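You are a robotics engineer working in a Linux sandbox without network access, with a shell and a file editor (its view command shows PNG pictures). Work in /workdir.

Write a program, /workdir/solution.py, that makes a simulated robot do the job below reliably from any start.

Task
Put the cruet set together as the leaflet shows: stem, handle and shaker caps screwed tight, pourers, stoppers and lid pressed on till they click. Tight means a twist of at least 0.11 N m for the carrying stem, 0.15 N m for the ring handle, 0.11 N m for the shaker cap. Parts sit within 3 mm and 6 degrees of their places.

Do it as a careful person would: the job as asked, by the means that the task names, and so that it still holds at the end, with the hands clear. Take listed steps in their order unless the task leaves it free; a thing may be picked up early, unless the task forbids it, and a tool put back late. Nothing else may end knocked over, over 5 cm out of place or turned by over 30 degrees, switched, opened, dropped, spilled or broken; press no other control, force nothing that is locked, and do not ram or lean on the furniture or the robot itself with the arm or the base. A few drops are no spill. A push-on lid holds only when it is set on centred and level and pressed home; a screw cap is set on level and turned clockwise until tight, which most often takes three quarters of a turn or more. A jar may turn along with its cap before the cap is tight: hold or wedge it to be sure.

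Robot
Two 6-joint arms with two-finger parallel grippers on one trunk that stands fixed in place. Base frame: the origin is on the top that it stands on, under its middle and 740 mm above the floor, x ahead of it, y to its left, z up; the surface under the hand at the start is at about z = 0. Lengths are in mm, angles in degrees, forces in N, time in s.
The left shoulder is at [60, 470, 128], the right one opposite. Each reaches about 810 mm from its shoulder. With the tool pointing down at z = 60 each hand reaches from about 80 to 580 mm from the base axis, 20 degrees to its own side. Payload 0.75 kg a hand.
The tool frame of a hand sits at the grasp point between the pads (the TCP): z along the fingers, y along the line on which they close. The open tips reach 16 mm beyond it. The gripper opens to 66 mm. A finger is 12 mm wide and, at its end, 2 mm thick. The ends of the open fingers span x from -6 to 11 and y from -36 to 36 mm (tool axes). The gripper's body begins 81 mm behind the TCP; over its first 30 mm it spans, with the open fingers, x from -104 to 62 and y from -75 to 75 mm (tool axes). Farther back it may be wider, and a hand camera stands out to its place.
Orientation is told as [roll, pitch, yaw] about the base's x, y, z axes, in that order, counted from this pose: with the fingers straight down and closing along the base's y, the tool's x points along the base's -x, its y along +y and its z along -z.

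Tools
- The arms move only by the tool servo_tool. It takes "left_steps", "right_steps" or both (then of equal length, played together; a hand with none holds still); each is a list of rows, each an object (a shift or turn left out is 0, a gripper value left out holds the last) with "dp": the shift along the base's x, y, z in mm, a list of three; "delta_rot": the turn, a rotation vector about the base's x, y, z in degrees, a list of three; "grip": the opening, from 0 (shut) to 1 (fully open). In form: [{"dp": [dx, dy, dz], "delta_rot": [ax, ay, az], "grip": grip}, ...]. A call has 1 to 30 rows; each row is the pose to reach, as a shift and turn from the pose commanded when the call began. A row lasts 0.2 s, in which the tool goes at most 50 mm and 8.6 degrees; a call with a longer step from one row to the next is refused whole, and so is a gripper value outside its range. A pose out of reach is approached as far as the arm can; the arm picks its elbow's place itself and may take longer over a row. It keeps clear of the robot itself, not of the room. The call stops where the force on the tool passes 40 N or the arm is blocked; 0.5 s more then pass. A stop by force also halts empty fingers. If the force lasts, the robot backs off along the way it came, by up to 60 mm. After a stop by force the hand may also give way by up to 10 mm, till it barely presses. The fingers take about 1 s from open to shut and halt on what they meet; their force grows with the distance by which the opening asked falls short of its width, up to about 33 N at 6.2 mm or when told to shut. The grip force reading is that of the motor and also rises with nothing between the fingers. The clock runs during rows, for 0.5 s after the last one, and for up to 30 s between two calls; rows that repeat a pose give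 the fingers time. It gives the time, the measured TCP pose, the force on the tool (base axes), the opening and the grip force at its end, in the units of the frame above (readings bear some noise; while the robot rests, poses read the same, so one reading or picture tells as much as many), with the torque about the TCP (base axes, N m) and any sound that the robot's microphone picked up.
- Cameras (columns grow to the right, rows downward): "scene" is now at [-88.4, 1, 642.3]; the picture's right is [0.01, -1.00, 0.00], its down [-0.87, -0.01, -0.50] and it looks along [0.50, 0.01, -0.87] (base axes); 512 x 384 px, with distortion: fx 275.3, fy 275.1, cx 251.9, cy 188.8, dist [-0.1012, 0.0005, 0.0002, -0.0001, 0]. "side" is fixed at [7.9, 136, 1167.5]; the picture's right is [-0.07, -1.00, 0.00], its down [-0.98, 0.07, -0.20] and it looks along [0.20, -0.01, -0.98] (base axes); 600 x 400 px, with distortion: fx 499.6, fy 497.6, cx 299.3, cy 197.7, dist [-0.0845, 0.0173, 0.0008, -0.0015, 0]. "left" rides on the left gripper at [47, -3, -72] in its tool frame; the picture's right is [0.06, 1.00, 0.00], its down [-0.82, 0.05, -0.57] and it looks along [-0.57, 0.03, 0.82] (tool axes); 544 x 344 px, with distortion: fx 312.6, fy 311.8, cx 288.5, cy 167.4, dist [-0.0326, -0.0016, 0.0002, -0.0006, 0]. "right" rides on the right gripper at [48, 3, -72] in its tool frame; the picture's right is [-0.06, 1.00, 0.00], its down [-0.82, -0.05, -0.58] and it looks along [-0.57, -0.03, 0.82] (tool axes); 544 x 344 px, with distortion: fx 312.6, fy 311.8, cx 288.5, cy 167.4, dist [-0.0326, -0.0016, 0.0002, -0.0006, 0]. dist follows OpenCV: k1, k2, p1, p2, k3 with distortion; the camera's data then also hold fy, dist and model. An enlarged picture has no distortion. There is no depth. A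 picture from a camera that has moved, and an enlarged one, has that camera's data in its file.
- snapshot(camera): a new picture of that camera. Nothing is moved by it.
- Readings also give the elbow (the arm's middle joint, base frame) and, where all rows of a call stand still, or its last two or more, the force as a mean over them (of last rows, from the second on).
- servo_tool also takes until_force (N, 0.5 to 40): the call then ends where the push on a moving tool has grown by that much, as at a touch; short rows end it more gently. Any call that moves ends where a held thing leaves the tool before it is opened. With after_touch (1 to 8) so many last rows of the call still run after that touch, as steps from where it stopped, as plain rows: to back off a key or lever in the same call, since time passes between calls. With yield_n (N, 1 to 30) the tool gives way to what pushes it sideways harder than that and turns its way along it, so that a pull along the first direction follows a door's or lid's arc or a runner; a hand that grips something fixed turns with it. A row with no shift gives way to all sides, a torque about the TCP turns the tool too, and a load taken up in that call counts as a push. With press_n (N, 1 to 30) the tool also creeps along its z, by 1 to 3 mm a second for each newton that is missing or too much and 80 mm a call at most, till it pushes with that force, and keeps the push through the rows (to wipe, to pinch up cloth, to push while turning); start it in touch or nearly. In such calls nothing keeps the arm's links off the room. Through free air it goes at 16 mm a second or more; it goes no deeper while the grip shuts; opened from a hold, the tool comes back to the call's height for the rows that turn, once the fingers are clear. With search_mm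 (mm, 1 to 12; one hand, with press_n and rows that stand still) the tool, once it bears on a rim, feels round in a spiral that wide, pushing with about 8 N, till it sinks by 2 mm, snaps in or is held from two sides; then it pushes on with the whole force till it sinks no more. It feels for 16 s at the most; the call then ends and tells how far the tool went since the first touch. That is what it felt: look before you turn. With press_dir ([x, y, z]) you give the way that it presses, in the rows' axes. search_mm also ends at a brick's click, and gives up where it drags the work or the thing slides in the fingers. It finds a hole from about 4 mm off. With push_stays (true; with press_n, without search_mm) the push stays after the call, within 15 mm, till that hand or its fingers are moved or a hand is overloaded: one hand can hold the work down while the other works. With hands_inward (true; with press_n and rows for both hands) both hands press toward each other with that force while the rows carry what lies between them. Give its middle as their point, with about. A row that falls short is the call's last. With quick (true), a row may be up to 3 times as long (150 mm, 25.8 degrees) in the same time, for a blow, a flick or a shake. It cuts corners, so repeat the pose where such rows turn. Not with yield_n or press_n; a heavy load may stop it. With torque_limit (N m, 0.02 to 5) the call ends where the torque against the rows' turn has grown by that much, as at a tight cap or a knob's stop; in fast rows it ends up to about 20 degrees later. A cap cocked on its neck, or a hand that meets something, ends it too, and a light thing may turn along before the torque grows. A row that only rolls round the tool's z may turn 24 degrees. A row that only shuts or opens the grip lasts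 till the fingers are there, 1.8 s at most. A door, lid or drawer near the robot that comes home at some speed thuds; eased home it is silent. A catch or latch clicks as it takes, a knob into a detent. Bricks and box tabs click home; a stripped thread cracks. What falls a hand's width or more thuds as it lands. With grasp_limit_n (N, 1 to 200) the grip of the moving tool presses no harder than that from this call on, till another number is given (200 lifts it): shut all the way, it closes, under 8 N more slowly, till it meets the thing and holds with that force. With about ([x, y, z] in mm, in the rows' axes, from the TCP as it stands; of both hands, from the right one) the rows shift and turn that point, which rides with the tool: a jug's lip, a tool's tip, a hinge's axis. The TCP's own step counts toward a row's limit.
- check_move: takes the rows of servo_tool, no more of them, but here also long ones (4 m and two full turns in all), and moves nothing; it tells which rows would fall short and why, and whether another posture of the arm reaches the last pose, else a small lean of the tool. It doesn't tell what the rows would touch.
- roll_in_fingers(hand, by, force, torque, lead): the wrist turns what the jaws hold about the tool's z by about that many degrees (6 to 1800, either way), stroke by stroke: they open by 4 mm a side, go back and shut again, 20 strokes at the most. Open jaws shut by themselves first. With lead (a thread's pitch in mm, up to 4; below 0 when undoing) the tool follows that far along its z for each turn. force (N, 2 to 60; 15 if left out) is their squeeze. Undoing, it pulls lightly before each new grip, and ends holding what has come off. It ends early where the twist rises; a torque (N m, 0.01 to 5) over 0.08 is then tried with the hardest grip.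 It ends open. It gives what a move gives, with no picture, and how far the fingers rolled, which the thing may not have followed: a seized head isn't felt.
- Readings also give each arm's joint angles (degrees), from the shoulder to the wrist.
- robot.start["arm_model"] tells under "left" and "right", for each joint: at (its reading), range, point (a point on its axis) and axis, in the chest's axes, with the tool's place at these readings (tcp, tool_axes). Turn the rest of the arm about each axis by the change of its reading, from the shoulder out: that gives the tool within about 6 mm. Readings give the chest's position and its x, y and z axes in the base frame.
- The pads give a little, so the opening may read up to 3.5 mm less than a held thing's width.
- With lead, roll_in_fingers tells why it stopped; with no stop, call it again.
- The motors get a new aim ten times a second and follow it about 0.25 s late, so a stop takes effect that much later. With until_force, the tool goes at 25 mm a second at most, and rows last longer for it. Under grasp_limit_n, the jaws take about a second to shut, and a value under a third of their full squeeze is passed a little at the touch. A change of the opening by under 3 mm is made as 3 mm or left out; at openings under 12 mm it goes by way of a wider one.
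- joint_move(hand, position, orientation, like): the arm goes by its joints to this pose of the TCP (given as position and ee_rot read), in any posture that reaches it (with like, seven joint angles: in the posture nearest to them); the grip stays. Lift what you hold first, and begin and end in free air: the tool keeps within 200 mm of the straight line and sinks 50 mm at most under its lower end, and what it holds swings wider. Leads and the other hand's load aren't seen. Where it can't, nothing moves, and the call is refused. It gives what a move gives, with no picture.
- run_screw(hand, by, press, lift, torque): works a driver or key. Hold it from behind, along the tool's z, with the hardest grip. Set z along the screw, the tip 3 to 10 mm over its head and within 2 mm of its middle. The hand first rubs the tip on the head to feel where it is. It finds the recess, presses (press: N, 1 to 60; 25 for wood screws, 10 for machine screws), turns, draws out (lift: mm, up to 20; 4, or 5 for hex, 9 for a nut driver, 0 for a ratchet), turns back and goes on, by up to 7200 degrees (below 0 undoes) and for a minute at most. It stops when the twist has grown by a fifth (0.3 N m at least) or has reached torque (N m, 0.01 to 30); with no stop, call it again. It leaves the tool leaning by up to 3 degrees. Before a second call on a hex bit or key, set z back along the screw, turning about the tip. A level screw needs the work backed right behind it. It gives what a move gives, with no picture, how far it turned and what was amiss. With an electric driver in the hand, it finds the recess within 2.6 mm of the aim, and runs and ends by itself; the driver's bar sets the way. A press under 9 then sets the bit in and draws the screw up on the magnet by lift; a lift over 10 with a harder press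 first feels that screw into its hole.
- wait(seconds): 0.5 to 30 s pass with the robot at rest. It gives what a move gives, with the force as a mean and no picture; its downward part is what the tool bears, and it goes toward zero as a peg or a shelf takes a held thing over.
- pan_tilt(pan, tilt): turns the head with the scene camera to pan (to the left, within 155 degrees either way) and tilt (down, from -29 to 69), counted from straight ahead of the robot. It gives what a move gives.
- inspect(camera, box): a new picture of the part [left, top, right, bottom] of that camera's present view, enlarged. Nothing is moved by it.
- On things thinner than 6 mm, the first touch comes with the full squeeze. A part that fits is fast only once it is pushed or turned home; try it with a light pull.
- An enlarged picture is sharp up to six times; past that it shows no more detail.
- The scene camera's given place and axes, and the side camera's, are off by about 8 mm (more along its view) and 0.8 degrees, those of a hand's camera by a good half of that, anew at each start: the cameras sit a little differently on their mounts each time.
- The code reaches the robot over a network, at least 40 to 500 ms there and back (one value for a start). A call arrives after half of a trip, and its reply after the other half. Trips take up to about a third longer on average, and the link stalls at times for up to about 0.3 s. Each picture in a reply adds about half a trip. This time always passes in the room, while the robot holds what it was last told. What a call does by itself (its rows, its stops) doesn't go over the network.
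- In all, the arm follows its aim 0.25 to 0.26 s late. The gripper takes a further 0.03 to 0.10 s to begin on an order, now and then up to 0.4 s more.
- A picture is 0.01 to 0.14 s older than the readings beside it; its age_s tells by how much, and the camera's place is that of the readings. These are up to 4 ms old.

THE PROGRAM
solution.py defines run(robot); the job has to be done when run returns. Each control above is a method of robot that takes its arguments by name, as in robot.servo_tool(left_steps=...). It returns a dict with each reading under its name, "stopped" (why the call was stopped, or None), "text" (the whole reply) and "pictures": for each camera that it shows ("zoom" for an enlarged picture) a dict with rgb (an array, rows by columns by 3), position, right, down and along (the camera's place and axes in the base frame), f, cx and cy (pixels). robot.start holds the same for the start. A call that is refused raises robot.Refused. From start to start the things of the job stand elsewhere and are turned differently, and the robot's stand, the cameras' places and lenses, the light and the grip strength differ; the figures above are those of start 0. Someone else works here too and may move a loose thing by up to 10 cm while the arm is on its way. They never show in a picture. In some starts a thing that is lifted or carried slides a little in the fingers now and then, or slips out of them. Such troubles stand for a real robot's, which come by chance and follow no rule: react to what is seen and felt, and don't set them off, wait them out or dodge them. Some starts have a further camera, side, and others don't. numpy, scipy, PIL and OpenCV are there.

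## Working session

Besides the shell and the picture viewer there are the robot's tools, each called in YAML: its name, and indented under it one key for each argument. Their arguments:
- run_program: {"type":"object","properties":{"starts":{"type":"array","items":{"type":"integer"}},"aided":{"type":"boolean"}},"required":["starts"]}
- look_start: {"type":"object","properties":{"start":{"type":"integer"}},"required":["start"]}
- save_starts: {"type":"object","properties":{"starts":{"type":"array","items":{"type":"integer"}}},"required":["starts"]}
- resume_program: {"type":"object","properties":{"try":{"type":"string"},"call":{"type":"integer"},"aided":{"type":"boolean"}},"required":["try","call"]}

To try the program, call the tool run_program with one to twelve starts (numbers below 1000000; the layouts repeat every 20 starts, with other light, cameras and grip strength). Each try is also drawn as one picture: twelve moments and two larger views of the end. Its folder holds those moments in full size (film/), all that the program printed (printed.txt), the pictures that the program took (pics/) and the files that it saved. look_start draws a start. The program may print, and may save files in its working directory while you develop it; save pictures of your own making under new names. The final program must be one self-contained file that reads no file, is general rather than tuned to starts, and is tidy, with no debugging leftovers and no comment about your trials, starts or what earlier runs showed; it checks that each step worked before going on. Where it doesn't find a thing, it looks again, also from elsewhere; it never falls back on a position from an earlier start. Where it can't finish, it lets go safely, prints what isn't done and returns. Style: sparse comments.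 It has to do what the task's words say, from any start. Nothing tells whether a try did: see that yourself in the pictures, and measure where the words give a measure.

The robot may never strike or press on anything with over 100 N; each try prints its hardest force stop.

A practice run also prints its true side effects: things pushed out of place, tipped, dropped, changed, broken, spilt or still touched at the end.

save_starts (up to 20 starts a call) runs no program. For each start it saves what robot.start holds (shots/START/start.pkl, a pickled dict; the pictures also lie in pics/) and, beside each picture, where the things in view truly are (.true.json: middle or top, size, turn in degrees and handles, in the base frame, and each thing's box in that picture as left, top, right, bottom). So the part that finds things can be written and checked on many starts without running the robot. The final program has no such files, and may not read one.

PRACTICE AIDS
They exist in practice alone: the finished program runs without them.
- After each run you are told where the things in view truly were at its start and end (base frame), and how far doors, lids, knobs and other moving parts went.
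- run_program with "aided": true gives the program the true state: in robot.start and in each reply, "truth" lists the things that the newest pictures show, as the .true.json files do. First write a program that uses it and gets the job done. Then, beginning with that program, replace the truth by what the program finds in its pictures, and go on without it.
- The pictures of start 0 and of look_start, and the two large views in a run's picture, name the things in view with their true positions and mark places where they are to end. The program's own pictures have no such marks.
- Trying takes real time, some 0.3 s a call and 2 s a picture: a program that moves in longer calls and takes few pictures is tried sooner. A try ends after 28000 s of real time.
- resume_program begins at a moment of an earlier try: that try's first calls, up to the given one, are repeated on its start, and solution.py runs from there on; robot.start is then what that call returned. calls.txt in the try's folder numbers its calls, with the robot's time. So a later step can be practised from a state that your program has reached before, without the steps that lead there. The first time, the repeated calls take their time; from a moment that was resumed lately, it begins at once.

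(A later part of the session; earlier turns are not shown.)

```bash
cd /workdir && cat src/see.py src/plan.py
```

```text
# ---------------------------------------------------------------- finding things

GONE, SEEN, SURE = 0.2, 0.36, 0.62  # shares of a thing's outline that are found
TINTS = {  # hue and its tolerance, range of saturation, range of brightness; the most telling first
    'green': (102, 32, (0.42, 2), (0.1, 2)), 'red': (0, 17, (0.42, 2), (0.12, 2)),
    'blue': (222, 35, (0.13, 2), (0.1, 2)), 'black': (0, 360, (-1, 2), (-1, 0.4)),
    'wood': (33, 13, (0.33, 2), (0.15, 2)), 'steel': (0, 360, (-1, 0.3), (0.2, 0.88)),
    'grey': (0, 360, (-1, 0.2), (0.25, 0.8)), 'white': (0, 360, (-1, 0.17), (0.62, 9)),
    'pale': (0, 360, (-1, 0.3), (0.2, 9))}


def panorama(robot):
    """The work space as one picture, pieced together from enlargements of the head camera's view."""
    lens = robot.start['pictures']['scene']
    size = np.array(lens['rgb'].shape[1::-1])
    tiles = []
    for left, top in itertools.product((0.07, 0.333, 0.596), (0.17, 0.45)):
        box = np.r_[left, top, left + 1 / 3, top + 1 / 3] * np.r_[size, size]
        tiles.append(robot.inspect(camera='scene', box=[int(b) for b in box])['pictures']['zoom'])
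    return stitch(tiles)


def stitch(tiles, f=800.0):
    size = np.array(tiles[0]['rgb'].shape[1::-1])
    corners = np.array([(c - [t['cx'], t['cy']]) * f / t['f'] for t in tiles for c in (0 * size, size)])
    centre, whole = -corners.min(0), tuple(np.ptp(corners, axis=0).astype(int))
    ramps = [np.minimum(np.arange(n), np.arange(n)[::-1]).astype(np.float32) for n in size[::-1]]
    weight = np.minimum.outer(*ramps)[..., None] ** 2
    total = 0
    for t in tiles:
        k = f / t['f']
        M = np.column_stack([k * np.eye(2), centre - 0.5 - k * (np.array([t['cx'], t['cy']]) - 0.5)])
        total = total + cv2.warpAffine(np.dstack([t['rgb'] * weight, weight]), M, whole)
    rgb = (total[..., :3] / np.maximum(total[..., 3:], 1e-3)).astype(np.uint8)
    view = View({'rgb': rgb, 'f': f, 'cx': centre[0], 'cy': centre[1]}, camera_frame(tiles[0]))
    view.covered = cv2.dilate((total[..., 3] < 1).astype(np.uint8), np.ones((5, 5), np.uint8))
    return view


def changes(view, earlier):
    """A mask of where two views of the head camera differ, but for thin lines."""
    differs = (np.linalg.norm(view.smooth - earlier.smooth, axis=2) > 12).astype(np.uint8)
    return cv2.dilate(cv2.morphologyEx(differs, cv2.MORPH_OPEN, np.ones((5, 5))), np.ones((11, 11)))


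def stances(kind, toppled=False, askew=False):
    """The ways a thing may rest, as frames whose middle is over the origin; askew, it leans on an edge."""
    out = [standing([0, 0, 0], yaw) for yaw in np.arange(0, kind.period or 1, np.clip(500 / kind.radius, 8, 20))]
    bulk = [kind.bulk[0], (3.5, 14, 60)] if kind is RING else kind.bulk
    for tilt in [96 if kind is RING else 90] * toppled + ([18, 61, 127] if kind in POURERS else [18, 78, 108]) * askew:
        c, s = np.cos(np.radians(tilt)), np.sin(np.radians(tilt))
        rest = max(r * s + (kind.height / 2 - z) * c for r, *ends in bulk for z in ends)
        for yaw in np.arange(0, 360, np.clip(1000 / kind.height, 8, 20) / s):
            R = turn(yaw * Z) @ turn(tilt * Y) @ turn(90 * Z)
            out.append(frame(rest * Z - R[:, 2] * kind.height / 2, R))
    return out + [flipped(kind, out[0])] * (toppled and kind in (CAP, LID, POT))


def flipped(kind, T):
    return T @ frame(kind.height * Z, DOWN)


def rested(kind, T):
    """A fitted pose without the tilt and roll that only stand for its errors."""
    if abs(T[2, 2]) > 0.97:
        R = turn(bearing(T[:, 0]) * Z) @ turn(90 * stance(T) * X)
        return frame(apply(T, kind.grip_height * Z) - kind.grip_height * R[:, 2], R)
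    level = unit(np.cross(Z, T[:3, 2]))
    flat = frame(T[:3, 3], np.column_stack([level, np.cross(T[:3, 2], level), T[:3, 2]]))
    roll = wrap(bearing((inv(flat) @ T)[:, 0]), kind.period or 1)
    return flat @ standing([0, 0, 0], roll * (abs(roll) > 8))


def screens(thing, T, things):
    """The shapes that may hide parts of a thing at a pose."""
    return [(t.kind.shapes, t.pose) for t in things if t is not thing and t.kind is not TRAY
            and np.linalg.norm(t.middle[:2] - T[:2, 3]) < 110 + thing.kind.radius + 20 * (t.kind is BLOCK)]


def best_fit(view, kind, guesses, screen, search):
    """The best fit from several guesses, each a pose with its prior; a poor one is tried again from all around."""
    tries = [(refine([view], kind.shapes, T, prior, screen, search), T, prior) for T, prior in guesses]
    if len(tries) > 1: log('   options', [(round(o[0].share, 2), round(bearing(o[1][:, 2])) if abs(o[1][2, 2]) < .9 else round(o[1][2, 2])) for o in sorted(tries, key=lambda o: -o[0].share)[:6]])  # dev
    fit, T, prior = max(tries, key=lambda t: t[0].share)
    around = np.r_[[0 * Z], view.camera[:3, :3].T, -view.camera[:3, :3].T]
    for k, step in enumerate((2.5, 2, 4, 1.5)):
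        starts = [shifted(fit.pose if k else T, step * d) for d in around if fit.share < SURE]
        fit = best_of(fit, *(refine([view], kind.shapes, T, prior, screen, 1.0, U) for U in starts))
    return refine([view], kind.shapes, T, prior, screen, start=fit.pose)


def weigh(views, kind, T, screen):
    """Fits a thing from a rough pose to one view after another; returns the evidence for it, and the pose."""
    prior, evidence = belief([8, 8, 5], [7, 7, 12], pivot=T[:3, 2] * kind.height / 2), 0.0
    for view in views:
        fit = refine([view], kind.shapes, T, prior, screen, 5 if evidence else 15)
        if fit.share:
            evidence += (fit.share - SEEN) * fit.count * (inv(view.camera) @ fit.pose)[2, 3] / 200
            T, prior = fit.pose, np.linalg.inv(np.linalg.inv(prior + fit.information) + np.eye(6))
    return evidence, T


def scrutinise(views, kind, poses, screen):
    """The best evidence and pose that come of rough poses; the better ones are turned over and varied at random."""
    chance, middle = np.random.default_rng(0), frame(kind.height / 2 * Z)
    overturns = [frame(R=turn(degrees * axis)) for axis in (X, Y, Z) for degrees in (-90, 90, 180)]
    fits = [weigh(views, kind, T, screen) for T in poses]
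    for keep, tries in ((8, 8), (3, 16), (1, 16)):
        fits = sorted(fits, key=lambda fit: -fit[0])[:keep]
        for i in range(len(fits)):
            slight = [frame(chance.normal(0, [3, 3, 7]), turn(chance.normal(0, [10, 10, 20]))) for _ in range(tries)]
            for change in slight + overturns:
                fit = weigh(views, kind, fits[i][1] @ middle @ change @ inv(middle), screen)
                fits[i] = max(fits[i], fit, key=lambda fit: fit[0])
    return fits[0]


def ground(spots, things):
    """The height of the level under each spot."""
    z = np.zeros(len(spots))
    for t in things:
        if t.kind in (TRAY, BLOCK):
            half, level = (TRAY_HALF, TRAY_FLOOR) if t.kind is TRAY else (BLOCK_HALF, BLOCK_TOP)
            z[np.all(np.abs((spots[:, :2] - t.pose[:2, 3]) @ t.pose[:2, :2]) < half, axis=1)] = level
    return z


class Finder:
    """Searches a view for things by their colours and outlines, among the things known so far."""

    def __init__(self, view):
        self.view, self.known = view, []
        self.tensors, self.masks = {}, {}
        self.open = 1 - view.covered.astype(np.float32)
        pixels = view.smooth[::4, ::4][view.covered[::4, ::4] == 0]
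        order = np.argsort(pixels.sum(1))
        white = pixels[order[int(0.9 * len(order)):int(0.97 * len(order))]].mean(0)
        self.hsv = cv2.cvtColor(view.smooth / np.maximum(white, 0.8 * white.max()), cv2.COLOR_RGB2HSV)

    def accept(self, thing):
        """Takes a thing as known, so that its colour and its edges are not claimed again."""
        self.known.append(thing)
        view, kind = self.view, thing.kind
        width = view.f / np.linalg.norm(thing.middle - view.camera[:3, 3])
        for uv in view.edges(kind.shapes, thing.pose, spacing=2)[1]:
            cv2.circle(self.open, uv.astype(int).tolist(), int(3 * width + 0.5), 0, -1)
        for r, low, high in kind.bulk if kind not in (BLOCK, TRAY, RING) else ():
            uv = view.project(apply(thing.pose, np.r_[circle(r, low, 3)[0], circle(r, high, 3)[0]]))
            cv2.fillConvexPoly(self.open, cv2.convexHull(np.clip(uv, -9000, 9000).astype(np.int32)), 0)

    def mask(self, tint):
        if tint not in self.masks:
            hue, tolerance, *ranges = TINTS[tint]
            inside = [(tolerance - np.abs(wrap(self.hsv[..., 0] - hue))) / 10]
            for k, (low, high) in enumerate(ranges, 1):
                inside += [(self.hsv[..., k] - low) / 0.1, (high - self.hsv[..., k]) / 0.1]
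            self.masks[tint] = np.clip(np.min(inside, axis=0) + 0.5, 0, 1).astype(np.float32)
        return self.masks[tint]

    def tensor(self, blur):
        """How strongly each pixel lies on an edge, by direction."""
        blur = 1.5 ** round(np.log(max(blur, 1.0)) / np.log(1.5))
        if blur not in self.tensors:
            smooth = cv2.GaussianBlur(self.view.smooth, (0, 0), 0.5 * blur)
            gx, gy = (cv2.Sobel(smooth, cv2.CV_32F, *d) / 8 * blur ** 0.5 for d in ((1, 0), (0, 1)))
            tensor = np.dstack([(gx * gx).sum(2), 2 * (gx * gy).sum(2), (gy * gy).sum(2)])
            tensor = cv2.GaussianBlur(tensor * (self.view.covered == 0)[..., None], (0, 0), 0.7 * blur)
            self.tensors[blur] = tensor / (tensor[..., :1] + tensor[..., 2:] + 14)
        return self.tensors[blur] * self.open[..., None]

    def spots(self, thing, low, high, step):
        """The places between two corners where a thing could rest."""
        spots = np.stack(np.meshgrid(*(np.arange(a, b, step) for a, b in zip(low, high))), -1).reshape(-1, 2)
        spots = np.column_stack([spots, ground(spots, self.known)])
        flat = (BLOCK, CUP, TRAY) if thing.held_before else (BLOCK, CUP)
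        room = Room(FIXTURES + [p for t in self.known if t.kind not in flat for p in t.prisms()[2 * (t.kind is TRAY):]])
        gaps = np.concatenate([room.gaps(part) for part in np.array_split(spots, 1 + len(spots) // 2000)])
        keep = gaps > min(0.6 * thing.kind.radius, 9)
        for spot in thing.not_at:
            keep &= np.linalg.norm(spots[:, :2] - spot[:2], axis=1) > 15
        if thing.kind in (BLOCK, TRAY) or thing.tint == 'wood':
            keep &= spots[:, 2] < (1 if thing.kind in (BLOCK, TRAY) else BLOCK_TOP)
        return spots[keep]

    def candidates(self, thing, poses, low, high):
        """The poses, best first, at which a thing's outline and colour roughly suit the picture."""
        view, kind = self.view, thing.kind
        step = float(np.clip(kind.radius / 12, 2.5, 9))
        distance = np.linalg.norm(np.r_[(low + high) / 2, 0] - view.camera[:3, 3])
        size = step * view.f / distance
        tensor, mask = self.tensor(0.5 * size), self.mask(thing.tint) * self.open
        spots = self.spots(thing, low, high, step)
        uv = view.project(spots + apply(poses[0], kind.core)[:, 2].mean() * Z).astype(int)
        spots, uv = spots[view.clear(uv)], uv[view.clear(uv)]
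        spots = spots[cv2.blur(mask, (int(20 * size),) * 2)[uv[:, 1], uv[:, 0]] > 0.04]
        cells = np.floor((spots[:, :2] - low) / (0.2 * distance + 6 * step)) @ [1, 1000]
        found = []
        for cell, T in itertools.product(np.unique(cells), poses):
            places = spots[cells == cell]
            colour = view.sample(view.project(places[:, None] + apply(T, kind.core)), mask).mean(1)
            places, colour = places[colour > 0.3], colour[colour > 0.3]
            P = []
            if len(places):
                P, _, normal = view.edges(kind.shapes, shifted(T, places[np.argmax(colour)]), spacing=1.5 * size)
            if len(P) < 8:
                continue
            every = len(P) // 60 + 1
            P, (nx, ny) = P[::every], normal[::every].T
            t = view.sample(view.project(places[:, None] + apply(T, P)), tensor)
            across = np.maximum((t * np.column_stack([nx * nx, nx * ny, ny * ny])).sum(2), 0)
            score = (across ** 2 / (t[..., 0] + t[..., 2] + 1e-3)).mean(1) + 0.3 * colour
            for _ in range(2):
                k = np.argmax(score)
                found.append((score[k], shifted(T, places[k])))
                score = np.where(np.linalg.norm(places - places[k], axis=1) < 3 * step, -1, score)
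        return [T for score, T in sorted(found, key=lambda f: -f[0]) if score > 0]

    def judge(self, thing, T, search=0.0, among=None):
        """Fits a thing from a rough pose; the fit's share then counts the colour too."""
        view, kind, others = self.view, thing.kind, screens(thing, T, among or self.known)
        fallen = T[2, 2] < 0.97 and kind not in TIPPY
        if kind in (BLOCK, TRAY):
            prior = belief(12, [1, 1, 8])
            for _ in range(2):
                T = view.on_table(refine([view], kind.shapes, T, prior, others, 14).pose)
        else:
            rise, tilt = (4, 6) if fallen else (1, 0.4)
            prior = belief([4, 4, rise], [tilt, tilt, 8], pivot=T[:3, 2] * kind.height / 2)
        fit = refine([view], kind.shapes, T, prior, others, search)
        core = apply(fit.pose, kind.core)
        uv = view.project(core)
        seen = view.clear(uv)
        for shapes, U in others:
            seen &= ~hidden(shapes, apply(inv(U), core), apply(inv(U), view.camera[:3, 3]), 0)
        colour = (view.sample(uv, self.mask(thing.tint)) * seen).sum() / max(seen.sum(), 0.5 * len(seen))
        uv = view.edges(kind.shapes, fit.pose, others)[1]
        unclaimed = view.sample(uv, self.open).mean() if len(uv) else 0.0
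        likely = 1.0 if not fallen else (0.8 if thing.held_before else 0.6) - 0.12 * (0.17 < abs(fit.pose[2, 2]) < 0.97)
        fit.share *= min(1.0, colour + 0.35) * min(1.0, unclaimed + 0.35) * likely
        return fit

    def locate(self, thing, poses, low, high, tries=8):
        """The best fit of a thing between two corners."""
        best, tried = Fit(None, 0.0, 0), []
        for T in self.candidates(thing, poses, np.array(low), np.array(high)):
            if len(tried) < tries and not any(np.abs(pose_gap(T, U) / [8, 8, 8, 25, 25, 25]).max() < 1 for U in tried):
                tried.append(T)
                best = best_of(best, self.judge(thing, T))
        return best


# ---------------------------------------------------------------- planning

class Room:
    """What stands in the way, as upright prisms."""

    def __init__(self, prisms):
        self.prisms = np.array(prisms, float).reshape(-1, 7)

    def gaps(self, points):
        """How far each point is from the nearest prism, up to 30."""
        p = self.prisms
        if len(points):
            low, high = points.min(0), points.max(0)
            reach = np.hypot(p[:, 3], p[:, 4]) + p[:, 5] + 30
            aside = np.abs(p[:, :2] - np.clip(p[:, :2], low[:2], high[:2])).max(1)
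            p = p[(p[:, 6] > low[2] - 30) & (aside < reach)]
        c, s = np.cos(np.radians(p[:, 2])), np.sin(np.radians(p[:, 2]))
        dx, dy = points[:, :1] - p[:, 0], points[:, 1:2] - p[:, 1]
        u, v = np.abs(dx * c + dy * s) - p[:, 3], np.abs(dy * c - dx * s) - p[:, 4]
        flat = np.sqrt(np.maximum(u, 0) ** 2 + np.maximum(v, 0) ** 2) + np.minimum(np.maximum(u, v), 0) - p[:, 5]
        up = points[:, 2:] - p[:, 6]
        apart = np.sqrt(np.maximum(flat, 0) ** 2 + np.maximum(up, 0) ** 2) + np.minimum(np.maximum(flat, up), 0)
        return apart.min(1, initial=30.0)

    def clearance(self, points):
        return float(self.gaps(points).min())


def body_clearance(room, hand, T):
    """Clearance of the gripper's body, the wrist and the forearm."""
    elbow, wrist, _ = links(hand, ik(hand, T))
    forearm = wrist + np.outer(np.linspace(0, 0.7, 6), elbow - wrist)
    return min(room.clearance(apply(T, HOUSING)), room.clearance(padded(forearm - 25 * Z, 30)))


def route(room, arm, goal):
    """A free path of joint angles from where the arm stands to a tool frame; open vessels are kept upright."""
    hand, start, parts = arm.hand, arm.pose, arm.outer_points

    def clearance(T):
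        return min(room.clearance(apply(T, parts)), body_clearance(room, hand, T))

    def tilt(T):
        return angle((T @ arm.in_hand)[:3, 2], Z) if arm.load and arm.load.kind in VESSELS else 0

    ends, most_tilt = [(T[:3, 3], clearance(T) - 2) for T in (start, goal)], max(45, tilt(start) + 5, tilt(goal) + 5)

    def free(a, b, margin):
        if min(outreach(q) for q in np.linspace(a, b, 7)[1:]) < min(90, outreach(first), outreach(last)) - 5:
            return False
        for T in between(hand, a, b, 15.0, 7.0)[::-1]:
            need = min(margin, *(c + 0.2 * np.linalg.norm(T[:3, 3] - p) for p, c in ends))
            if tilt(T) > most_tilt or clearance(T) < need:
                return False
        return True

    first, last = ik(hand, start), ik(hand, goal)
    for top in (None, *(max(start[2, 3], goal[2, 3]) + rise for rise in (0, 35, 70, 110))):
        vias = [] if top is None else [shifted(T, (top - T[2, 3]) * Z) for T in (start, goal)]
        path = [first, *(np.clip(ik(hand, T), *JOINT_RANGE) for T in vias), last]
        if all(free(a, b, 22.0) for a, b in zip(path, path[1:])):
            return path
    path = explore(first, last, lambda a, b: free(a, b, 20.0)) or explore(first, last, lambda a, b: free(a, b, 12.0))
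    if not path:
        raise Setback(f'the {hand} arm finds no free way')
    return path


def explore(first, last, free, tries=700):
    """Grows random trees of postures from both ends till they meet; returns the shortened path, if any."""
    chance, weight = np.random.default_rng(), np.array([3, 3, 2, 1, 1, 0.7])
    low = np.maximum(np.minimum(first, last) - [25, 40, 10, 35, 25, 35], JOINT_RANGE[0])
    high = np.minimum(np.maximum(first, last) + [25, 10, 50, 35, 25, 35], JOINT_RANGE[1])
    trees = [[[first]], [[last]]]

    def grow(tree, q):
        branch = min(tree, key=lambda b: np.linalg.norm((b[-1] - q) * weight))
        for step in np.linspace(branch[-1], q, 2 + int(np.linalg.norm((branch[-1] - q) * weight) / 25))[1:]:
            if not free(branch[-1], step):
                return branch, False
            branch = branch + [step]
            tree.append(branch)
        return branch, True

    for k in range(tries):
        one, _ = grow(trees[k % 2], chance.uniform(low, high))
        other, met = grow(trees[1 - k % 2], one[-1])
        if met:
            rest, path = (other + one[::-1]) if k % 2 else (one + other[::-1]), [first]
            while len(rest) > 1:
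                rest = rest[next((i for i in range(len(rest) - 1, 1, -1) if free(rest[0], rest[i])), 1):]
                path.append(rest[0])
            return path
    return None


PAD, NAIL = np.array([1.5, 0.0, TIP - 4]), np.array([3.5, 0.0, TIP])
PLAY = 4.5


def grasp(kind, spin, lean, roll=0):
    """The tool in a thing's own frame, with the pads at its grip."""
    R = turn(spin * Z) @ turn(lean * Y) @ turn(roll * Z) @ DOWN
    return frame(pinch(kind, R.T)[0] * Z - R @ PAD, R)


def grip_leans(kind, start, goal):
    """The leans and rolls of the tool, each after its cost, in which a thing may go from one pose to another.

    A lean below zero brings the camera low, where it sees the seat badly.
    """
    best = {(0, 0): [(0, 0)], (1, 0): [(0, 68), (10, -58)], (1, 1): [(0, 90), (0, -90)], (2, 1): [(0, 135), (0, -135)]}
    out = [(cost + (more / (12 if -40 < lean + more < 0 else 15)) ** 2, lean + more, 0)
           for cost, lean in best.get((stance(start), stance(goal)), ()) for more in range(-35, 45, 5)]
    out = [option for option in out if fits_in_hand(kind, option[1])]
    return sorted(out + [(3, 90, 90), (3, -90, 90)] * (stance(start) == stance(goal) == 1 and kind.height < 45))


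def grip_spins(kind, pose):
    """The ways round its own axis that a thing can be gripped, each with its cost.

    On a round thing that lies, the jaws may bank to keep clear of a neighbour.
    """
    if stance(pose) != 1:
        return [(spin, 0.0) for spin in range(0, 360, kind.period or 15)]
    level = bearing(pose[:3, :3].T @ np.cross(Z, pose[:3, 2]))
    banks = [-wrap(level, 90)] if kind is SHAKER else [0] if kind is RING else [0, -9, 9, -17, 17, -25, 25]
    return [(level + side + bank, (bank / 12) ** 2) for side in (-90, 90) for bank in banks]


def seating(in_hand, goal, like, step=1):
    """The tool frame near the given one that brings a held thing to a goal, turned by a multiple of step."""
    spin = bearing((inv(goal) @ like @ in_hand)[:, 0])
    return goal @ standing([0, 0, 0], step * round(spin / step)) @ inv(in_hand)


def way_out(kind, pose, T):
    """The shift that takes open fingers clear of a thing: upward, or backward if the tool lies low."""
    way = unit(Z - T[:3, 1] * T[2, 1]) if T[2, 2] < -0.7 else -T[:3, 2]
    return way * (((apply(pose, kind.points) - apply(T, PAD)) @ way).max() + 20)


def awkwardness(room, hand, T, opening, *shifts):
    """The cost of working at a tool frame and of reaching it by the given shifts."""
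    cost = 0.7 * strain(hand, T) + 0.5 * max(strain(hand, shifted(T, d)) for d in shifts)
    body = body_clearance(room, hand, T) if cost < 60 else 0
    if body < 5:
        return np.inf
    fingers = room.clearance(apply(T, finger_points(opening)))
    if fingers < -1.5:
        return np.inf
    return cost + (max(0, 7 - fingers) / 2) ** 2 + 3 * max(0, 2 - fingers) ** 2 + (max(0, 22 - body) / 5) ** 2


def lookout(room, arm, target, roll, lean, distance):
    """A tool frame, near the one asked for, from which the hand's camera sees a target; else None."""
    ahead, options = bearing(target - shoulder(arm.hand)), []
    for other, extra in itertools.product(range(-40, 50, 5), (0, 40, 80)):
        T = frame_of([0, 0, 0, ahead + roll, 0, other])
        T = shifted(T, target - apply(T, arm.mount[:3, 3] + (distance + extra) * unit([-0.36, 0, 0.93])))
        cost = strain(arm.hand, T) + ((other - lean) / 12) ** 2 + extra / 30
        if (cost < 40 and T[2, 3] > 130 and body_clearance(room, arm.hand, T) > 29
                and room.clearance(apply(T, finger_points(66)) - 25 * Z) > 29):
            options.append((cost, T))
    return cheapest(options)[1] if options else None


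def doubt(view, thing, point, others):
    """By how many mm a fit to a view leaves the place of a point on a thing uncertain."""
    P, _, normal = view.edges(thing.kind.shapes, thing.pose, others)
    if len(P) < 20:
        return 9.0
    J = (pixel_rates(view, thing.pose @ frame(point), P - point) * normal[..., None]).sum(1)
    information = belief([6, 6, 2], [0.6, 0.6, 8]) + J.T @ J * min(0.2, 12 / len(P))
    return float(np.sqrt(np.trace(np.linalg.inv(information)[:2, :2])))


def vantage(room, arm, seat, hover, things):
    """The given tool frame, or one beside it or leaning otherwise, from which a seat is seen past the held part."""
    base, options = seat.base, []
    others = screens(base, base.pose, [t for t in things if t is not arm.load])
    shifts = [0 * Z] + [turn(a * Z) @ [d, 0, 8] for d in (20, 40, 60) for a in range(0, 360, 45)]
    for lean, shift in itertools.product((0, 20, 40) if state_of(hover)[5] < -25 else (0,), shifts):
        way = [step_pose(hover, k / 3 * np.r_[shift, lean * hover[:3, 1]]) for k in (1, 2, 3)]
        gap = min(min(room.clearance(apply(T, arm.outer_points)), body_clearance(room, arm.hand, T)) for T in way)
        if gap > 10 or not options:
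            T = way[-1] if options else hover
            view = arm.view_from(T, arm.robot.start['pictures'][arm.hand])
            error = doubt(view, base, seat.place[:3, 3], others + [(arm.load.kind.shapes, T @ arm.in_hand)])
            detour = (np.linalg.norm(shift) / 110) ** 2 + 0.3 * shift.any() + lean / 20
            options.append((error ** 2 + detour + strain(arm.hand, T) / 12, T))
    log('   vantage', pose_gap(cheapest(options)[1], hover), round(cheapest(options)[0], 1))
    return cheapest(options)[1]


def cheapest(options):
    return min(options, key=lambda option: option[0])


def fits_in_hand(kind, lean):
    """Whether a thing gripped at this lean stays clear of the gripper's body."""
    points = apply(inv(grasp(kind, 0, lean)), kind.points)
    return not any(np.all((points > np.array(low) - 6) & (points < np.array(high) + 6), axis=1).any()
                   for low, high in HOUSINGS)
```

```bash
cd /workdir && cat src/model.py src/devhook.py exp/res.py exp/drop.py; cat tmp/x.py
```

```text
# ---------------------------------------------------------------- the things

BLOCK_TOP, POCKET_FLOOR, TRAY_FLOOR, TRAY_RIM = 35.0, 13.0, 4.0, 17.0
BLOCK_HALF, TRAY_HALF = np.array([105.0, 75.0]), np.array([135.0, 105.0])
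SEATS = {'oil cruet': (-63.0, 36.0), 'vinegar cruet': (63.0, 36.0), 'stem': (0.0, 36.0),
         'salt shaker': (-66.0, -33.0), 'pepper shaker': (66.0, -33.0), 'pot': (0.0, -33.0)}
POCKETS = [lambda step: circle(28.3, BLOCK_TOP, step, SEATS['oil cruet']),
           lambda step: circle(25.3, BLOCK_TOP, step, SEATS['vinegar cruet']),
           lambda step: circle(16.7, BLOCK_TOP, step, SEATS['pot']),
           lambda step: rectangle(17.8, 17.8, BLOCK_TOP, step, SEATS['salt shaker']),
           lambda step: rectangle(17.8, 17.8, BLOCK_TOP, step, SEATS['pepper shaker'])]


class Kind:
    """A kind of thing, standing on its own origin.

    bulk: sections as (radius, bottom, top); hold: height and width of the grip;
    period: after how many degrees it looks the same again, 0 if it is round;
    core: points inside the part that has its colour, by default inside the widest section.
    """

    def __init__(self, shapes, bulk, hold=(0, 0), period=0, core=None):
        self.shapes, self.bulk, self.period = shapes, bulk, period
        self.grip_height, self.width = hold
        self.height, self.radius = bulk[-1][2], max(b[0] for b in bulk)
        corner = 1.35 if period == 90 else 1.0
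        self.points = np.concatenate([circle(r * corner, z, 8.0)[0] for r, low, high in bulk
                                      for z in np.linspace(low, high, 2 + int((high - low) / 20))])
        self.core = filling(*max(bulk)) if core is None else core


def box_points(low, high, step):
    axes = [np.linspace(a, b, 2 + int((b - a) / step)) for a, b in zip(low, high)]
    pts = np.array(list(itertools.product(*axes)))
    return pts[np.any((pts == low) | (pts == high), axis=1)]


def filling(r, low, high):
    return np.concatenate([circle(0.8 * r, z, r)[0] for z in np.linspace(low + 2, high - 2, 4)])


def sheet(half_x, half_y, z):
    return np.array([(x * half_x, y * half_y, z) for x in np.linspace(-1, 1, 7) for y in np.linspace(-1, 1, 5)])


def bottle(r, shoulder_z, neck, neck_z, bore, height, label, grip):
    rise = neck_z - shoulder_z
    curve = [(r + (neck - r) * k, shoulder_z + rise * t, 0)
             for t, k in ((0, 0), (0.24, 0.05), (0.55, 0.55), (0.77, 0.88), (1, 1))]
    shape = Lathe([(r - 1.5, 0, 0), (r, 1.5, 0), *curve, (neck, height - 1, 0), (neck - 1, height, 1)],
                  rings=[(bore, height), *((r + 0.1, z) for z in label)])
    bulk = [(r + 0.3, 0, shoulder_z + 10), (0.72 * r, shoulder_z + 10, neck_z - 8), (neck + 0.3, neck_z - 8, height)]
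    return Kind([shape], bulk, hold=(grip, 2 * r))


def pourer(cork, spout):
    shape = Lathe([(cork - 1.1, 0, 0), (cork, 1.1, 0), (cork, 12.1, 0), (13.45, 12.1, 1), (13.45, 22.9, 0),
                   (13.2, 23.1, 1), (spout, 23.1, 0), (spout, 36.3, 1), (spout - 1, 37.3, 1)])
    return Kind([shape], [(cork, 0, 12.1), (13.4, 12.1, 23.1), (spout, 23.1, 37.3)], hold=(18, 26.8))


def stopper(bore):
    return Kind([Lathe([(8, 0, 1), (8, 18.3, 0), (6, 21.6, 1)], rings=[(bore, 0)])], [(8, 0, 21.6)], hold=(12, 16))


OIL = bottle(27.45, 59.3, 12.4, 92.4, 9.05, 105, (44, 59.3), 42)
VINEGAR = bottle(24.45, 49.2, 10.9, 79.5, 7.6, 92, (31, 47.1), 38)
POURERS = OIL_POURER, VINEGAR_POURER = pourer(8.1, 4.0), pourer(6.6, 3.25)
STOPPERS = OIL_STOPPER, VINEGAR_STOPPER = stopper(4.4), stopper(3.7)
SHAKER = Kind([Slab(16.9, 16.9, 2, 0, 50), Lathe([(12.1, 50, 1), (12.1, 60, 0), (11, 62, 1)], rings=[(8.85, 62)])],
              [(17, 0, 50), (12.2, 50, 62)], hold=(43, 33.8), period=90)
POT = Kind([Lathe([(16, 0, 1), (16, 70, 1)], rings=[(12.8, 70)])], [(16.2, 0, 70)], hold=(57, 32))
STEM = Kind([Lathe([(11, 0, 0), (11, 14, 0), (8, 18.5, 0), (8, 119.5, 0), (7.4, 120.1, 1), (2.9, 120.1, 0),
                    (2.9, 129.4, 0), (2.3, 130, 1)])], [(11, 0, 16), (8, 16, 130)], hold=(52, 16),
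            core=filling(6, 0, 120))
CAP = Kind([Lathe([(15, 0, 1), (15, 12, 0), (13, 14.6, 1)], rings=[(12.4, 0)])], [(15.1, 0, 14.6)], hold=(8.5, 30))
LID = Kind([Lathe([(12.5, 0, 0), (12.5, 8, 1), (17, 8, 1), (17, 17.3, 0), (16.5, 18.5, 0), (15.3, 19, 0)])],
           [(12.5, 0, 8), (17, 8, 19)], hold=(14, 34))
RING = Kind([Lathe([(9, 0, 0), (9, 13, 0), (5, 15, 0), (5, 17, 0)]), Hoop(19, 3.5, 37)],
            [(9, 0, 14), (23, 14, 60)], hold=(8.5, 18), period=180,
            core=circle(19, 0, 8)[0][:, [0, 2, 1]] + 37 * Z)
HOOP = Kind(RING.shapes, RING.bulk, hold=(37, 45), period=180)
CUP = Kind([Lathe([(10.3, 0, 0), (10.3, 13, 1)], rings=[(6.8, 13)])], [(10.3, 0, 13)])
BLOCK = Kind([Slab(*BLOCK_HALF, 8, 0, BLOCK_TOP, POCKETS),
              Lathe([(2.9, BLOCK_TOP, 0), (2.9, 46, 1)], at=SEATS['stem'])],
             [(105, 0, BLOCK_TOP)], period=360, core=sheet(97, 67, BLOCK_TOP))
TRAY = Kind([Slab(*TRAY_HALF, 12, TRAY_RIM - 1, TRAY_RIM)], [(135, 0, TRAY_RIM)], period=180, core=sheet(122, 92, 10))
PEGS = [(0, 0, 0), *itertools.product((-90, 90), (-61, 61), (0,))]
VESSELS, TIPPY = (OIL, VINEGAR, SHAKER, POT), (*POURERS, *STOPPERS)
BLOCK.points = box_points([*-BLOCK_HALF, 0], [*BLOCK_HALF, BLOCK_TOP], 40)
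FIXTURES = [(0, 0, 0, 0, 0, 58, 30), (-20, 0, 0, 20, 0, 32, 700),
            *((*shoulder(hand)[:2], 0, 0, 0, r, top) for hand in SIDE for r, top in ((115, 25), (98, 190)))]


def pinch(kind, in_hand):
    """Height and width of the grip on a thing that lies so in the hand: across it, or from end to end."""
    return (kind.height / 2, kind.height) if abs(in_hand[1, 2]) > 0.7 else (kind.grip_height, kind.width)


class Thing:
    """A thing on the table. Once it sits on a base, place is its pose in the base's frame."""

    def __init__(self, name, kind, tint):
        self.name, self.kind, self.tint = name, kind, tint
        self.pose = self.base = self.place = self.seat = None
        self.turned, self.misses, self.snapped, self.held_before, self.done = 0.0, 0, False, False, False
        self.not_at, self.idle, self.twists, self.last_at = [], [], [], 280 * X

    @property
    def middle(self):
        return apply(self.pose, self.kind.height / 2 * Z)

    def lose(self):
        self.last_at, self.pose = self.middle, None

    def prisms(self):
        """Its bulk as upright prisms: middle x, y, heading, half length, half width, rounding, top."""
        T = self.pose
        if self.kind is BLOCK:
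            stud = apply(T, [*SEATS['stem'], 46])
            return [(*T[:2, 3], bearing(T[:, 0]), 97, 67, 8, T[2, 3] + BLOCK_TOP), (*stud[:2], 0, 0, 0, 3, stud[2])]
        if self.kind is TRAY:
            out = [(*T[:2, 3], bearing(T[:, 0]), *TRAY_HALF, 0, TRAY_FLOOR - 3),
                   (*T[:2, 3], 0, 0, 0, 1, TRAY_FLOOR + 5)]
            for s, across in itertools.product((-1, 1), np.eye(2)):
                edge = apply(T, np.r_[s * (TRAY_HALF - 2) * across, 0])
                out.append((*edge[:2], bearing(T[:, 0]), *TRAY_HALF * (1 - across), 2, TRAY_RIM))
            return out
        out = []
        for i, (r, low, high) in enumerate(self.kind.bulk):
            c = apply(T, (low + high) / 2 * Z)
            if stance(T) == 1:
                out.append((*c[:2], bearing(T[:, 2]), (high - low) / 2, r, 0, c[2] + r))
            else:
                half = r - 2 if self.kind.period == 90 and i == 0 else 0
                out.append((*c[:2], bearing(T[:, 0]), half, half, r - half, c[2] + (high - low) / 2))
        return out


# ---------------------------------------------------------------- the hand

TIP = 16.4
FINGER = np.array([(TIP, -1.5, 8.5, 1.7), (-10, -11, 13.5, 14), (-50, -26, 24, 30), (-81, -30, 30, 30)])
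HOUSINGS = [((-32, -75, -115), (32, 75, -80)), ((35, -14, -95), (62, 14, -58)),
            ((-104, -45, -150), (-30, 45, -81)), ((-35, -35, -235), (35, 35, -115))]


def finger_points(width, levels=(TIP, 13, 9, 4, -2, -9, -17, -26, -36, -47, -58, -70)):
    out = []
    for z in levels:
        back, front, thick = (np.interp(-z, -FINGER[:, 0], FINGER[:, k]) for k in (1, 2, 3))
        out += [(x, s * (width / 2 + y), z) for s in (-1, 1) for y in (0, thick)
                for x in np.linspace(back, front, 3 if z > -20 else 5)]
    return np.array(out)


HOUSING = np.concatenate([box_points(low, high, step) for (low, high), step in zip(HOUSINGS, (13, 11, 15, 24))])


class Fingers:
    """The edges of the fingertips that a hand's camera sees, in the tool's frame."""

    def __init__(self, width):
        self.half = width / 2 - 0.12

    def inside(self, p, margin):
        return np.zeros(p.shape[:-1], bool)

    def contour(self, eye, step):
        path = np.array([(-14.4, 3.6, -19.6), (-1.5, 0, TIP), (8.5, 0, TIP), (8.5, 1.7, TIP), (13.4, 13.8, -9.6)])
        path = path + self.half * Y
        return join([line(a * (1, s, 1), b * (1, s, 1), step) for s in (-1, 1) for a, b in zip(path, path[1:])])


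# ---------------------------------------------------------------- development only
import pickle, os, time, sys, traceback
np.set_printoptions(precision=1, suppress=True, linewidth=250)
_trace = open('trace.txt', 'w')
def log(*a):
    print(*a, file=_trace, flush=True)
SHARES, PLAN, SPY = [], [], [None]
def _things(tr):
    tr = tr['things'] if isinstance(tr, dict) else tr
    if tr and isinstance(tr[0], list): tr = tr[0]
    return [t for t in tr or [] if 'size' in t]
class Spy:
    def __init__(s, robot):
        s.r = robot; s.n = 0; s.start = robot.start; s.Refused = robot.Refused; s.truth = {}; s.t = 0
        s.learn(robot.start.get('truth'))
        if not s.start.get('pictures') or 'scene' not in s.start['pictures']:
            s.start = dict(s.start, pictures=pickle.load(open(RESUME[0] + '/lenses.pkl', 'rb')))
        pickle.dump({k: dict(v, rgb=np.zeros(v['rgb'].shape[:2] + (0,), np.uint8)) for k, v in s.start['pictures'].items()}, open('lenses.pkl', 'wb'))
    def learn(s, tr):
        new = {}
        for t in _things(tr): new.setdefault(t['name'], []).append(dict(t, n=s.n))
        for k, v in new.items():
            old = [t for t in s.truth.get(k, []) if k == 'shaker cap' and len(v) < 2 and t['n'] > s.n - 7 and t['centre'] != v[0]['centre']]
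            s.truth[k] = v + old[:1]
    def __getattr__(s, name):
        f = getattr(s.r, name)
        def call(**kw):
            s.n += 1
            r = f(**kw)
            s.learn(r.get('truth')); s.t = r.get('t', s.t)
            if name not in ('inspect', 'snapshot'):
                h = kw.get('hand') or ('left' if 'left_steps' in kw else 'right')
                rows = kw.get(h + '_steps', [{}])
                o = {k: v for k, v in kw.items() if 'steps' not in k and k not in ('like', 'position', 'orientation', 'hand', 'grasp_limit_n')}
                last = {k: np.round(v, 1).tolist() for k, v in rows[-1].items()}
                if h + '_position' in r:
                    log(f"#{s.n} t={r['t']} {name} {h} n={len(rows)} {list(last.values())} {o or ''} -> p={r[h+'_position']} r={r[h+'_ee_rot']} F={r[h+'_contact_force']} M={r[h+'_torque']} w={r[h+'_width']} g={r[h+'_grip_force']}", 'STOP' if r['stopped'] else '')
                extra = [l for l in r['text'].split('\n') if l and not l.startswith(('left_', 'right_', 't:', 'chest', 'head pan', 'truth')) and 'joints allow' not in l]
                if extra: log('     TEXT', ' | '.join(extra)[:400])
            return r
        return call
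_refine = refine
_count = [0]
os.makedirs('fits', exist_ok=True)
def _kinds(shapes): return [k for k, g in globals().items() if isinstance(g, Kind) and g.shapes is shapes]
def _jpg(rgb, q=95): return cv2.imencode('.jpg', rgb, [cv2.IMWRITE_JPEG_QUALITY, q, cv2.IMWRITE_JPEG_SAMPLING_FACTOR, cv2.IMWRITE_JPEG_SAMPLING_FACTOR_444])[1]
def refine(views, shapes, guess, prior, others=(), search=0.0, start=None):
    f = _refine(views, shapes, guess, prior, others, search, start)
    if not search and start is not None:
        _count[0] += 1
        v = views[0]
        pickle.dump(dict(jpg=_jpg(v.rgb), f=v.f, centre=v.centre, camera=v.camera, covered=cv2.imencode('.png', v.covered)[1], kind=_kinds(shapes), guess=guess, prior=prior, pose=f.pose, share=f.share,
                         others=[(_kinds(o)[0], T) for o, T in others]), open(f'fits/{_count[0]:03d}.pkl', 'wb'))
        log(f'   fit {_count[0]} {_kinds(shapes)[0]} call {SPY[0].n} share {f.share:.2f} n {f.count} moved', pose_gap(f.pose, guess), 'at', f.pose[:3, 3])
    return f
_survey = Bench.survey
def survey(self, view):
    t0 = time.process_time()
    try: _survey(self, view)
    finally:
        pickle.dump(dict(jpg=_jpg(view.rgb, 90), f=view.f, centre=view.centre, camera=view.camera, covered=cv2.imencode('.png', view.covered)[1], truth=SPY[0].truth,
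                         things=[(t.name, _kinds(t.kind.shapes)[0], t.pose) for t in self.things()]), open(f'fits/s{SPY[0].n:04d}.pkl', 'wb'))
        bad = [(t.name, TRUE(t)) for t in self.things() if t.kind is not TRAY and ERROR(t) > 5]
        log('SURVEY call', SPY[0].n, 't', SPY[0].t, f'cpu {time.process_time() - t0:.1f}', 'unknown', [n for n, p in self.parts.items() if p.pose is None], 'off', bad)
Bench.survey = survey
def STUDIED(job, part, views):
    pickle.dump(dict(views=[dict(jpg=_jpg(v.rgb), f=v.f, centre=v.centre, camera=v.camera, covered=cv2.imencode('.png', v.covered)[1]) for v in views if v], truth=SPY[0].truth, name=part.name,
                     things=[(t.name, _kinds(t.kind.shapes)[0], t.pose) for t in job.things()]), open(f'fits/t{SPY[0].n:04d}.pkl', 'wb'))
    return f'call {SPY[0].n} views {[int(bool(v)) for v in views]}'
ALIAS = {'stem': 'carrying stem', 'pot': 'toothpick pot', 'lid': 'toothpick lid', 'ring': 'ring handle', 'block': 'cruet block', 'salt cap': 'shaker cap', 'pepper cap': 'shaker cap'}
def _true(thing, T):
    T = thing.pose if T is None else T
    c = SPY[0].truth.get(ALIAS.get(thing.name, thing.name))
    if not c or T is None: return None, None
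    mid = apply(T, (23 if thing.kind is BLOCK else thing.kind.height / 2) * Z)
    t = min(c, key=lambda t: np.linalg.norm(mid - t['centre']))
    return t, mid - t['centre']
def ERROR(thing):
    t, e = _true(thing, None)
    return np.linalg.norm(e) if t else 0
def TRUE(thing, T=None):
    t, e = _true(thing, T)
    return f"<{thing.name} {t['centre'][0]:.0f},{t['centre'][1]:.0f} z{t['foot_top_z'][0]:.0f}-{t['foot_top_z'][1]:.0f} y{t['yaw']:.0f} t{t['tilt']} err {e}{' old' * (t['n'] < SPY[0].n - 7)}>" if t else ''
def checkpoint(job, tag):
    name = lambda t: t and t.name
    S = dict(arms=[(a.offsets, a.mount, a.nominal, a.in_hand, name(a.load), a.aim, a.trim, a.drive, a.adrift) for a in job.arms], flat=[t.pose for t in (job.block, *job.trays, *job.cups)], head=job.head_error,
             parts={n: (p.pose, name(p.base), p.place, p.turned, p.snapped, p.done, p.held_before) for n, p in job.parts.items()}, n=SPY[0].n)
    pickle.dump(S, open(f'cp_{tag}.pkl', 'wb')); log('CHECKPOINT', tag, 'call', SPY[0].n, 't', SPY[0].t)
def restore(robot, path):
    job = Job(robot); S = pickle.load(open(path, 'rb')); get = lambda n: n and job.parts.get(n, job.block)
    robot.n = S['n']; job.head_error = S['head']
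    for t, T in zip((job.block, *job.trays, *job.cups), S['flat']): t.pose = T
    for n, s in S['parts'].items(): p = job.parts[n]; p.pose, p.base, p.place, p.turned, p.snapped, p.done, p.held_before = s[0], get(s[1]), *(s + s[-1:])[2:7]
    for a, s in zip(job.arms, S['arms']): a.offsets, a.mount, a.nominal, a.in_hand = s[:4]; a.load = get(s[4]); a.aim, a.trim, a.drive, a.adrift = s[5:]
    return job
RESUME = []
_run = run
def run(robot):
    robot = SPY[0] = Spy(robot)
    try:
        if RESUME:
            job = restore(robot, f'{RESUME[0]}/cp_{RESUME[1]}.pkl')
            for n in RESUME[2:]: job.persist(job.mount, job.parts[n])
            if not RESUME[2:]: job.assemble()
            job.persist(job.withdraw, False)
        else: _run(robot)
    except Exception:
        log(traceback.format_exc()); raise
    log('END t', robot.t, 'cpu', time.process_time())

_case = [c for c in (('1022', 'pepper_shaker', 681), ('1027', 'ring', 896), ('1033', 'ring', 1117)) if c[0] in os.getcwd().split('/')[-1]][0]
RESUME = [f'/workdir/runs/032_start{_case[0]}', _case[1], _case[1].replace('_', ' ')]
_restore = restore
def restore(robot, path):
    job = _restore(robot, path)
    D = pickle.load(open(f'{RESUME[0]}/fits/t{_case[2]:04d}.pkl', 'rb'))
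    part = job.parts[D['name']]
    part.pose, part.held_before = [T for n, k, T in D['things'] if n == part.name][0], True
    for arm in job.arms: arm.adrift = True
    return job

_start = int(os.getcwd().split('start')[-1])
_rng = np.random.default_rng(_start)
_hard = ['stem', 'salt shaker', 'pepper shaker', 'salt cap', 'pepper cap', 'pot', 'lid', 'ring']
DROPS = {*map(str, _rng.choice(_hard, 3, replace=False)), str(_rng.choice([s[0] for s in STEPS if s[0] not in _hard]))} if 1000 <= _start < 2000 else set()
log('DROPS', DROPS)
_follow, _send = Arm.follow, Arm.send
def follow(self, postures):
    if self.load and self.load.name in DROPS:
        DROPS.discard(self.load.name)
        part, self.load = self.load, None
        path = [T for a, b in zip(postures, postures[1:]) for T in between(self.hand, a, b, 38.0, 7.5)]
        n = int(_rng.integers(4, 10))
        wide = min(1.0, (self.width + 14) / 66)
        self.send = lambda rows, **o: _send(self, rows[:-3] + [dict(r, grip=wide) for r in rows[-3:]], **o)
        try: self.play(path[:n])
        finally: del self.send
        part.pose = self.pose @ self.in_hand
        log('DROP', part.name, n, part.pose[:3, 3])
        part.lose()
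        self.send([{'grip': 1.0}] * 8)
        self.play([shifted(self.pose, k * 20 * Z) for k in range(1, 6)])
        self.shut()
        raise Setback(f'the {part.name} has slipped out of the fingers')
    _follow(self, postures)
Arm.follow = follow
if DROPS:
    def assemble(self):
        for part in list(self.parts.values()):
            if part.seat.base is self.block or part.seat.base.done:
                checkpoint(self, part.name.replace(' ', '_'))
                if not self.persist(self.mount, part):
                    log('FAILED', part.name)
                    self.persist(self.withdraw, False)
                    if part.pose is None: del self.parts[part.name]
    Job.assemble = assemble
import sys; sys.path.insert(0,'/workdir')
from stud import *
from offl import restore
j,p,views,text=study(tp('033_start1033',1284)); print(text); print(p.pose.round(2))
job=restore('032_start1033','ring'); part=job.parts['ring']; part.pose=p.pose; part.held_before=True; job.setbacks=1
room=job.room(part)
print(job.choose(part,9)[0],LOG[-1:])
for arm in job.arms:
  for lean in (43,68,90,110,-58,-90):
    for spin,c in grip_spins(RING,part.pose):
        T=part.pose@grasp(RING,spin,lean)
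        if T[2,2]<-0.2: print(arm.hand,lean,round(spin),state_of(T)[3:].round(),round(strain(arm.hand,T),1),round(body_clearance(room,arm.hand,T)),round(room.clearance(apply(T,finger_points(27))),1))
print(len(list(job.stopovers(room,part,part.pose))))
```

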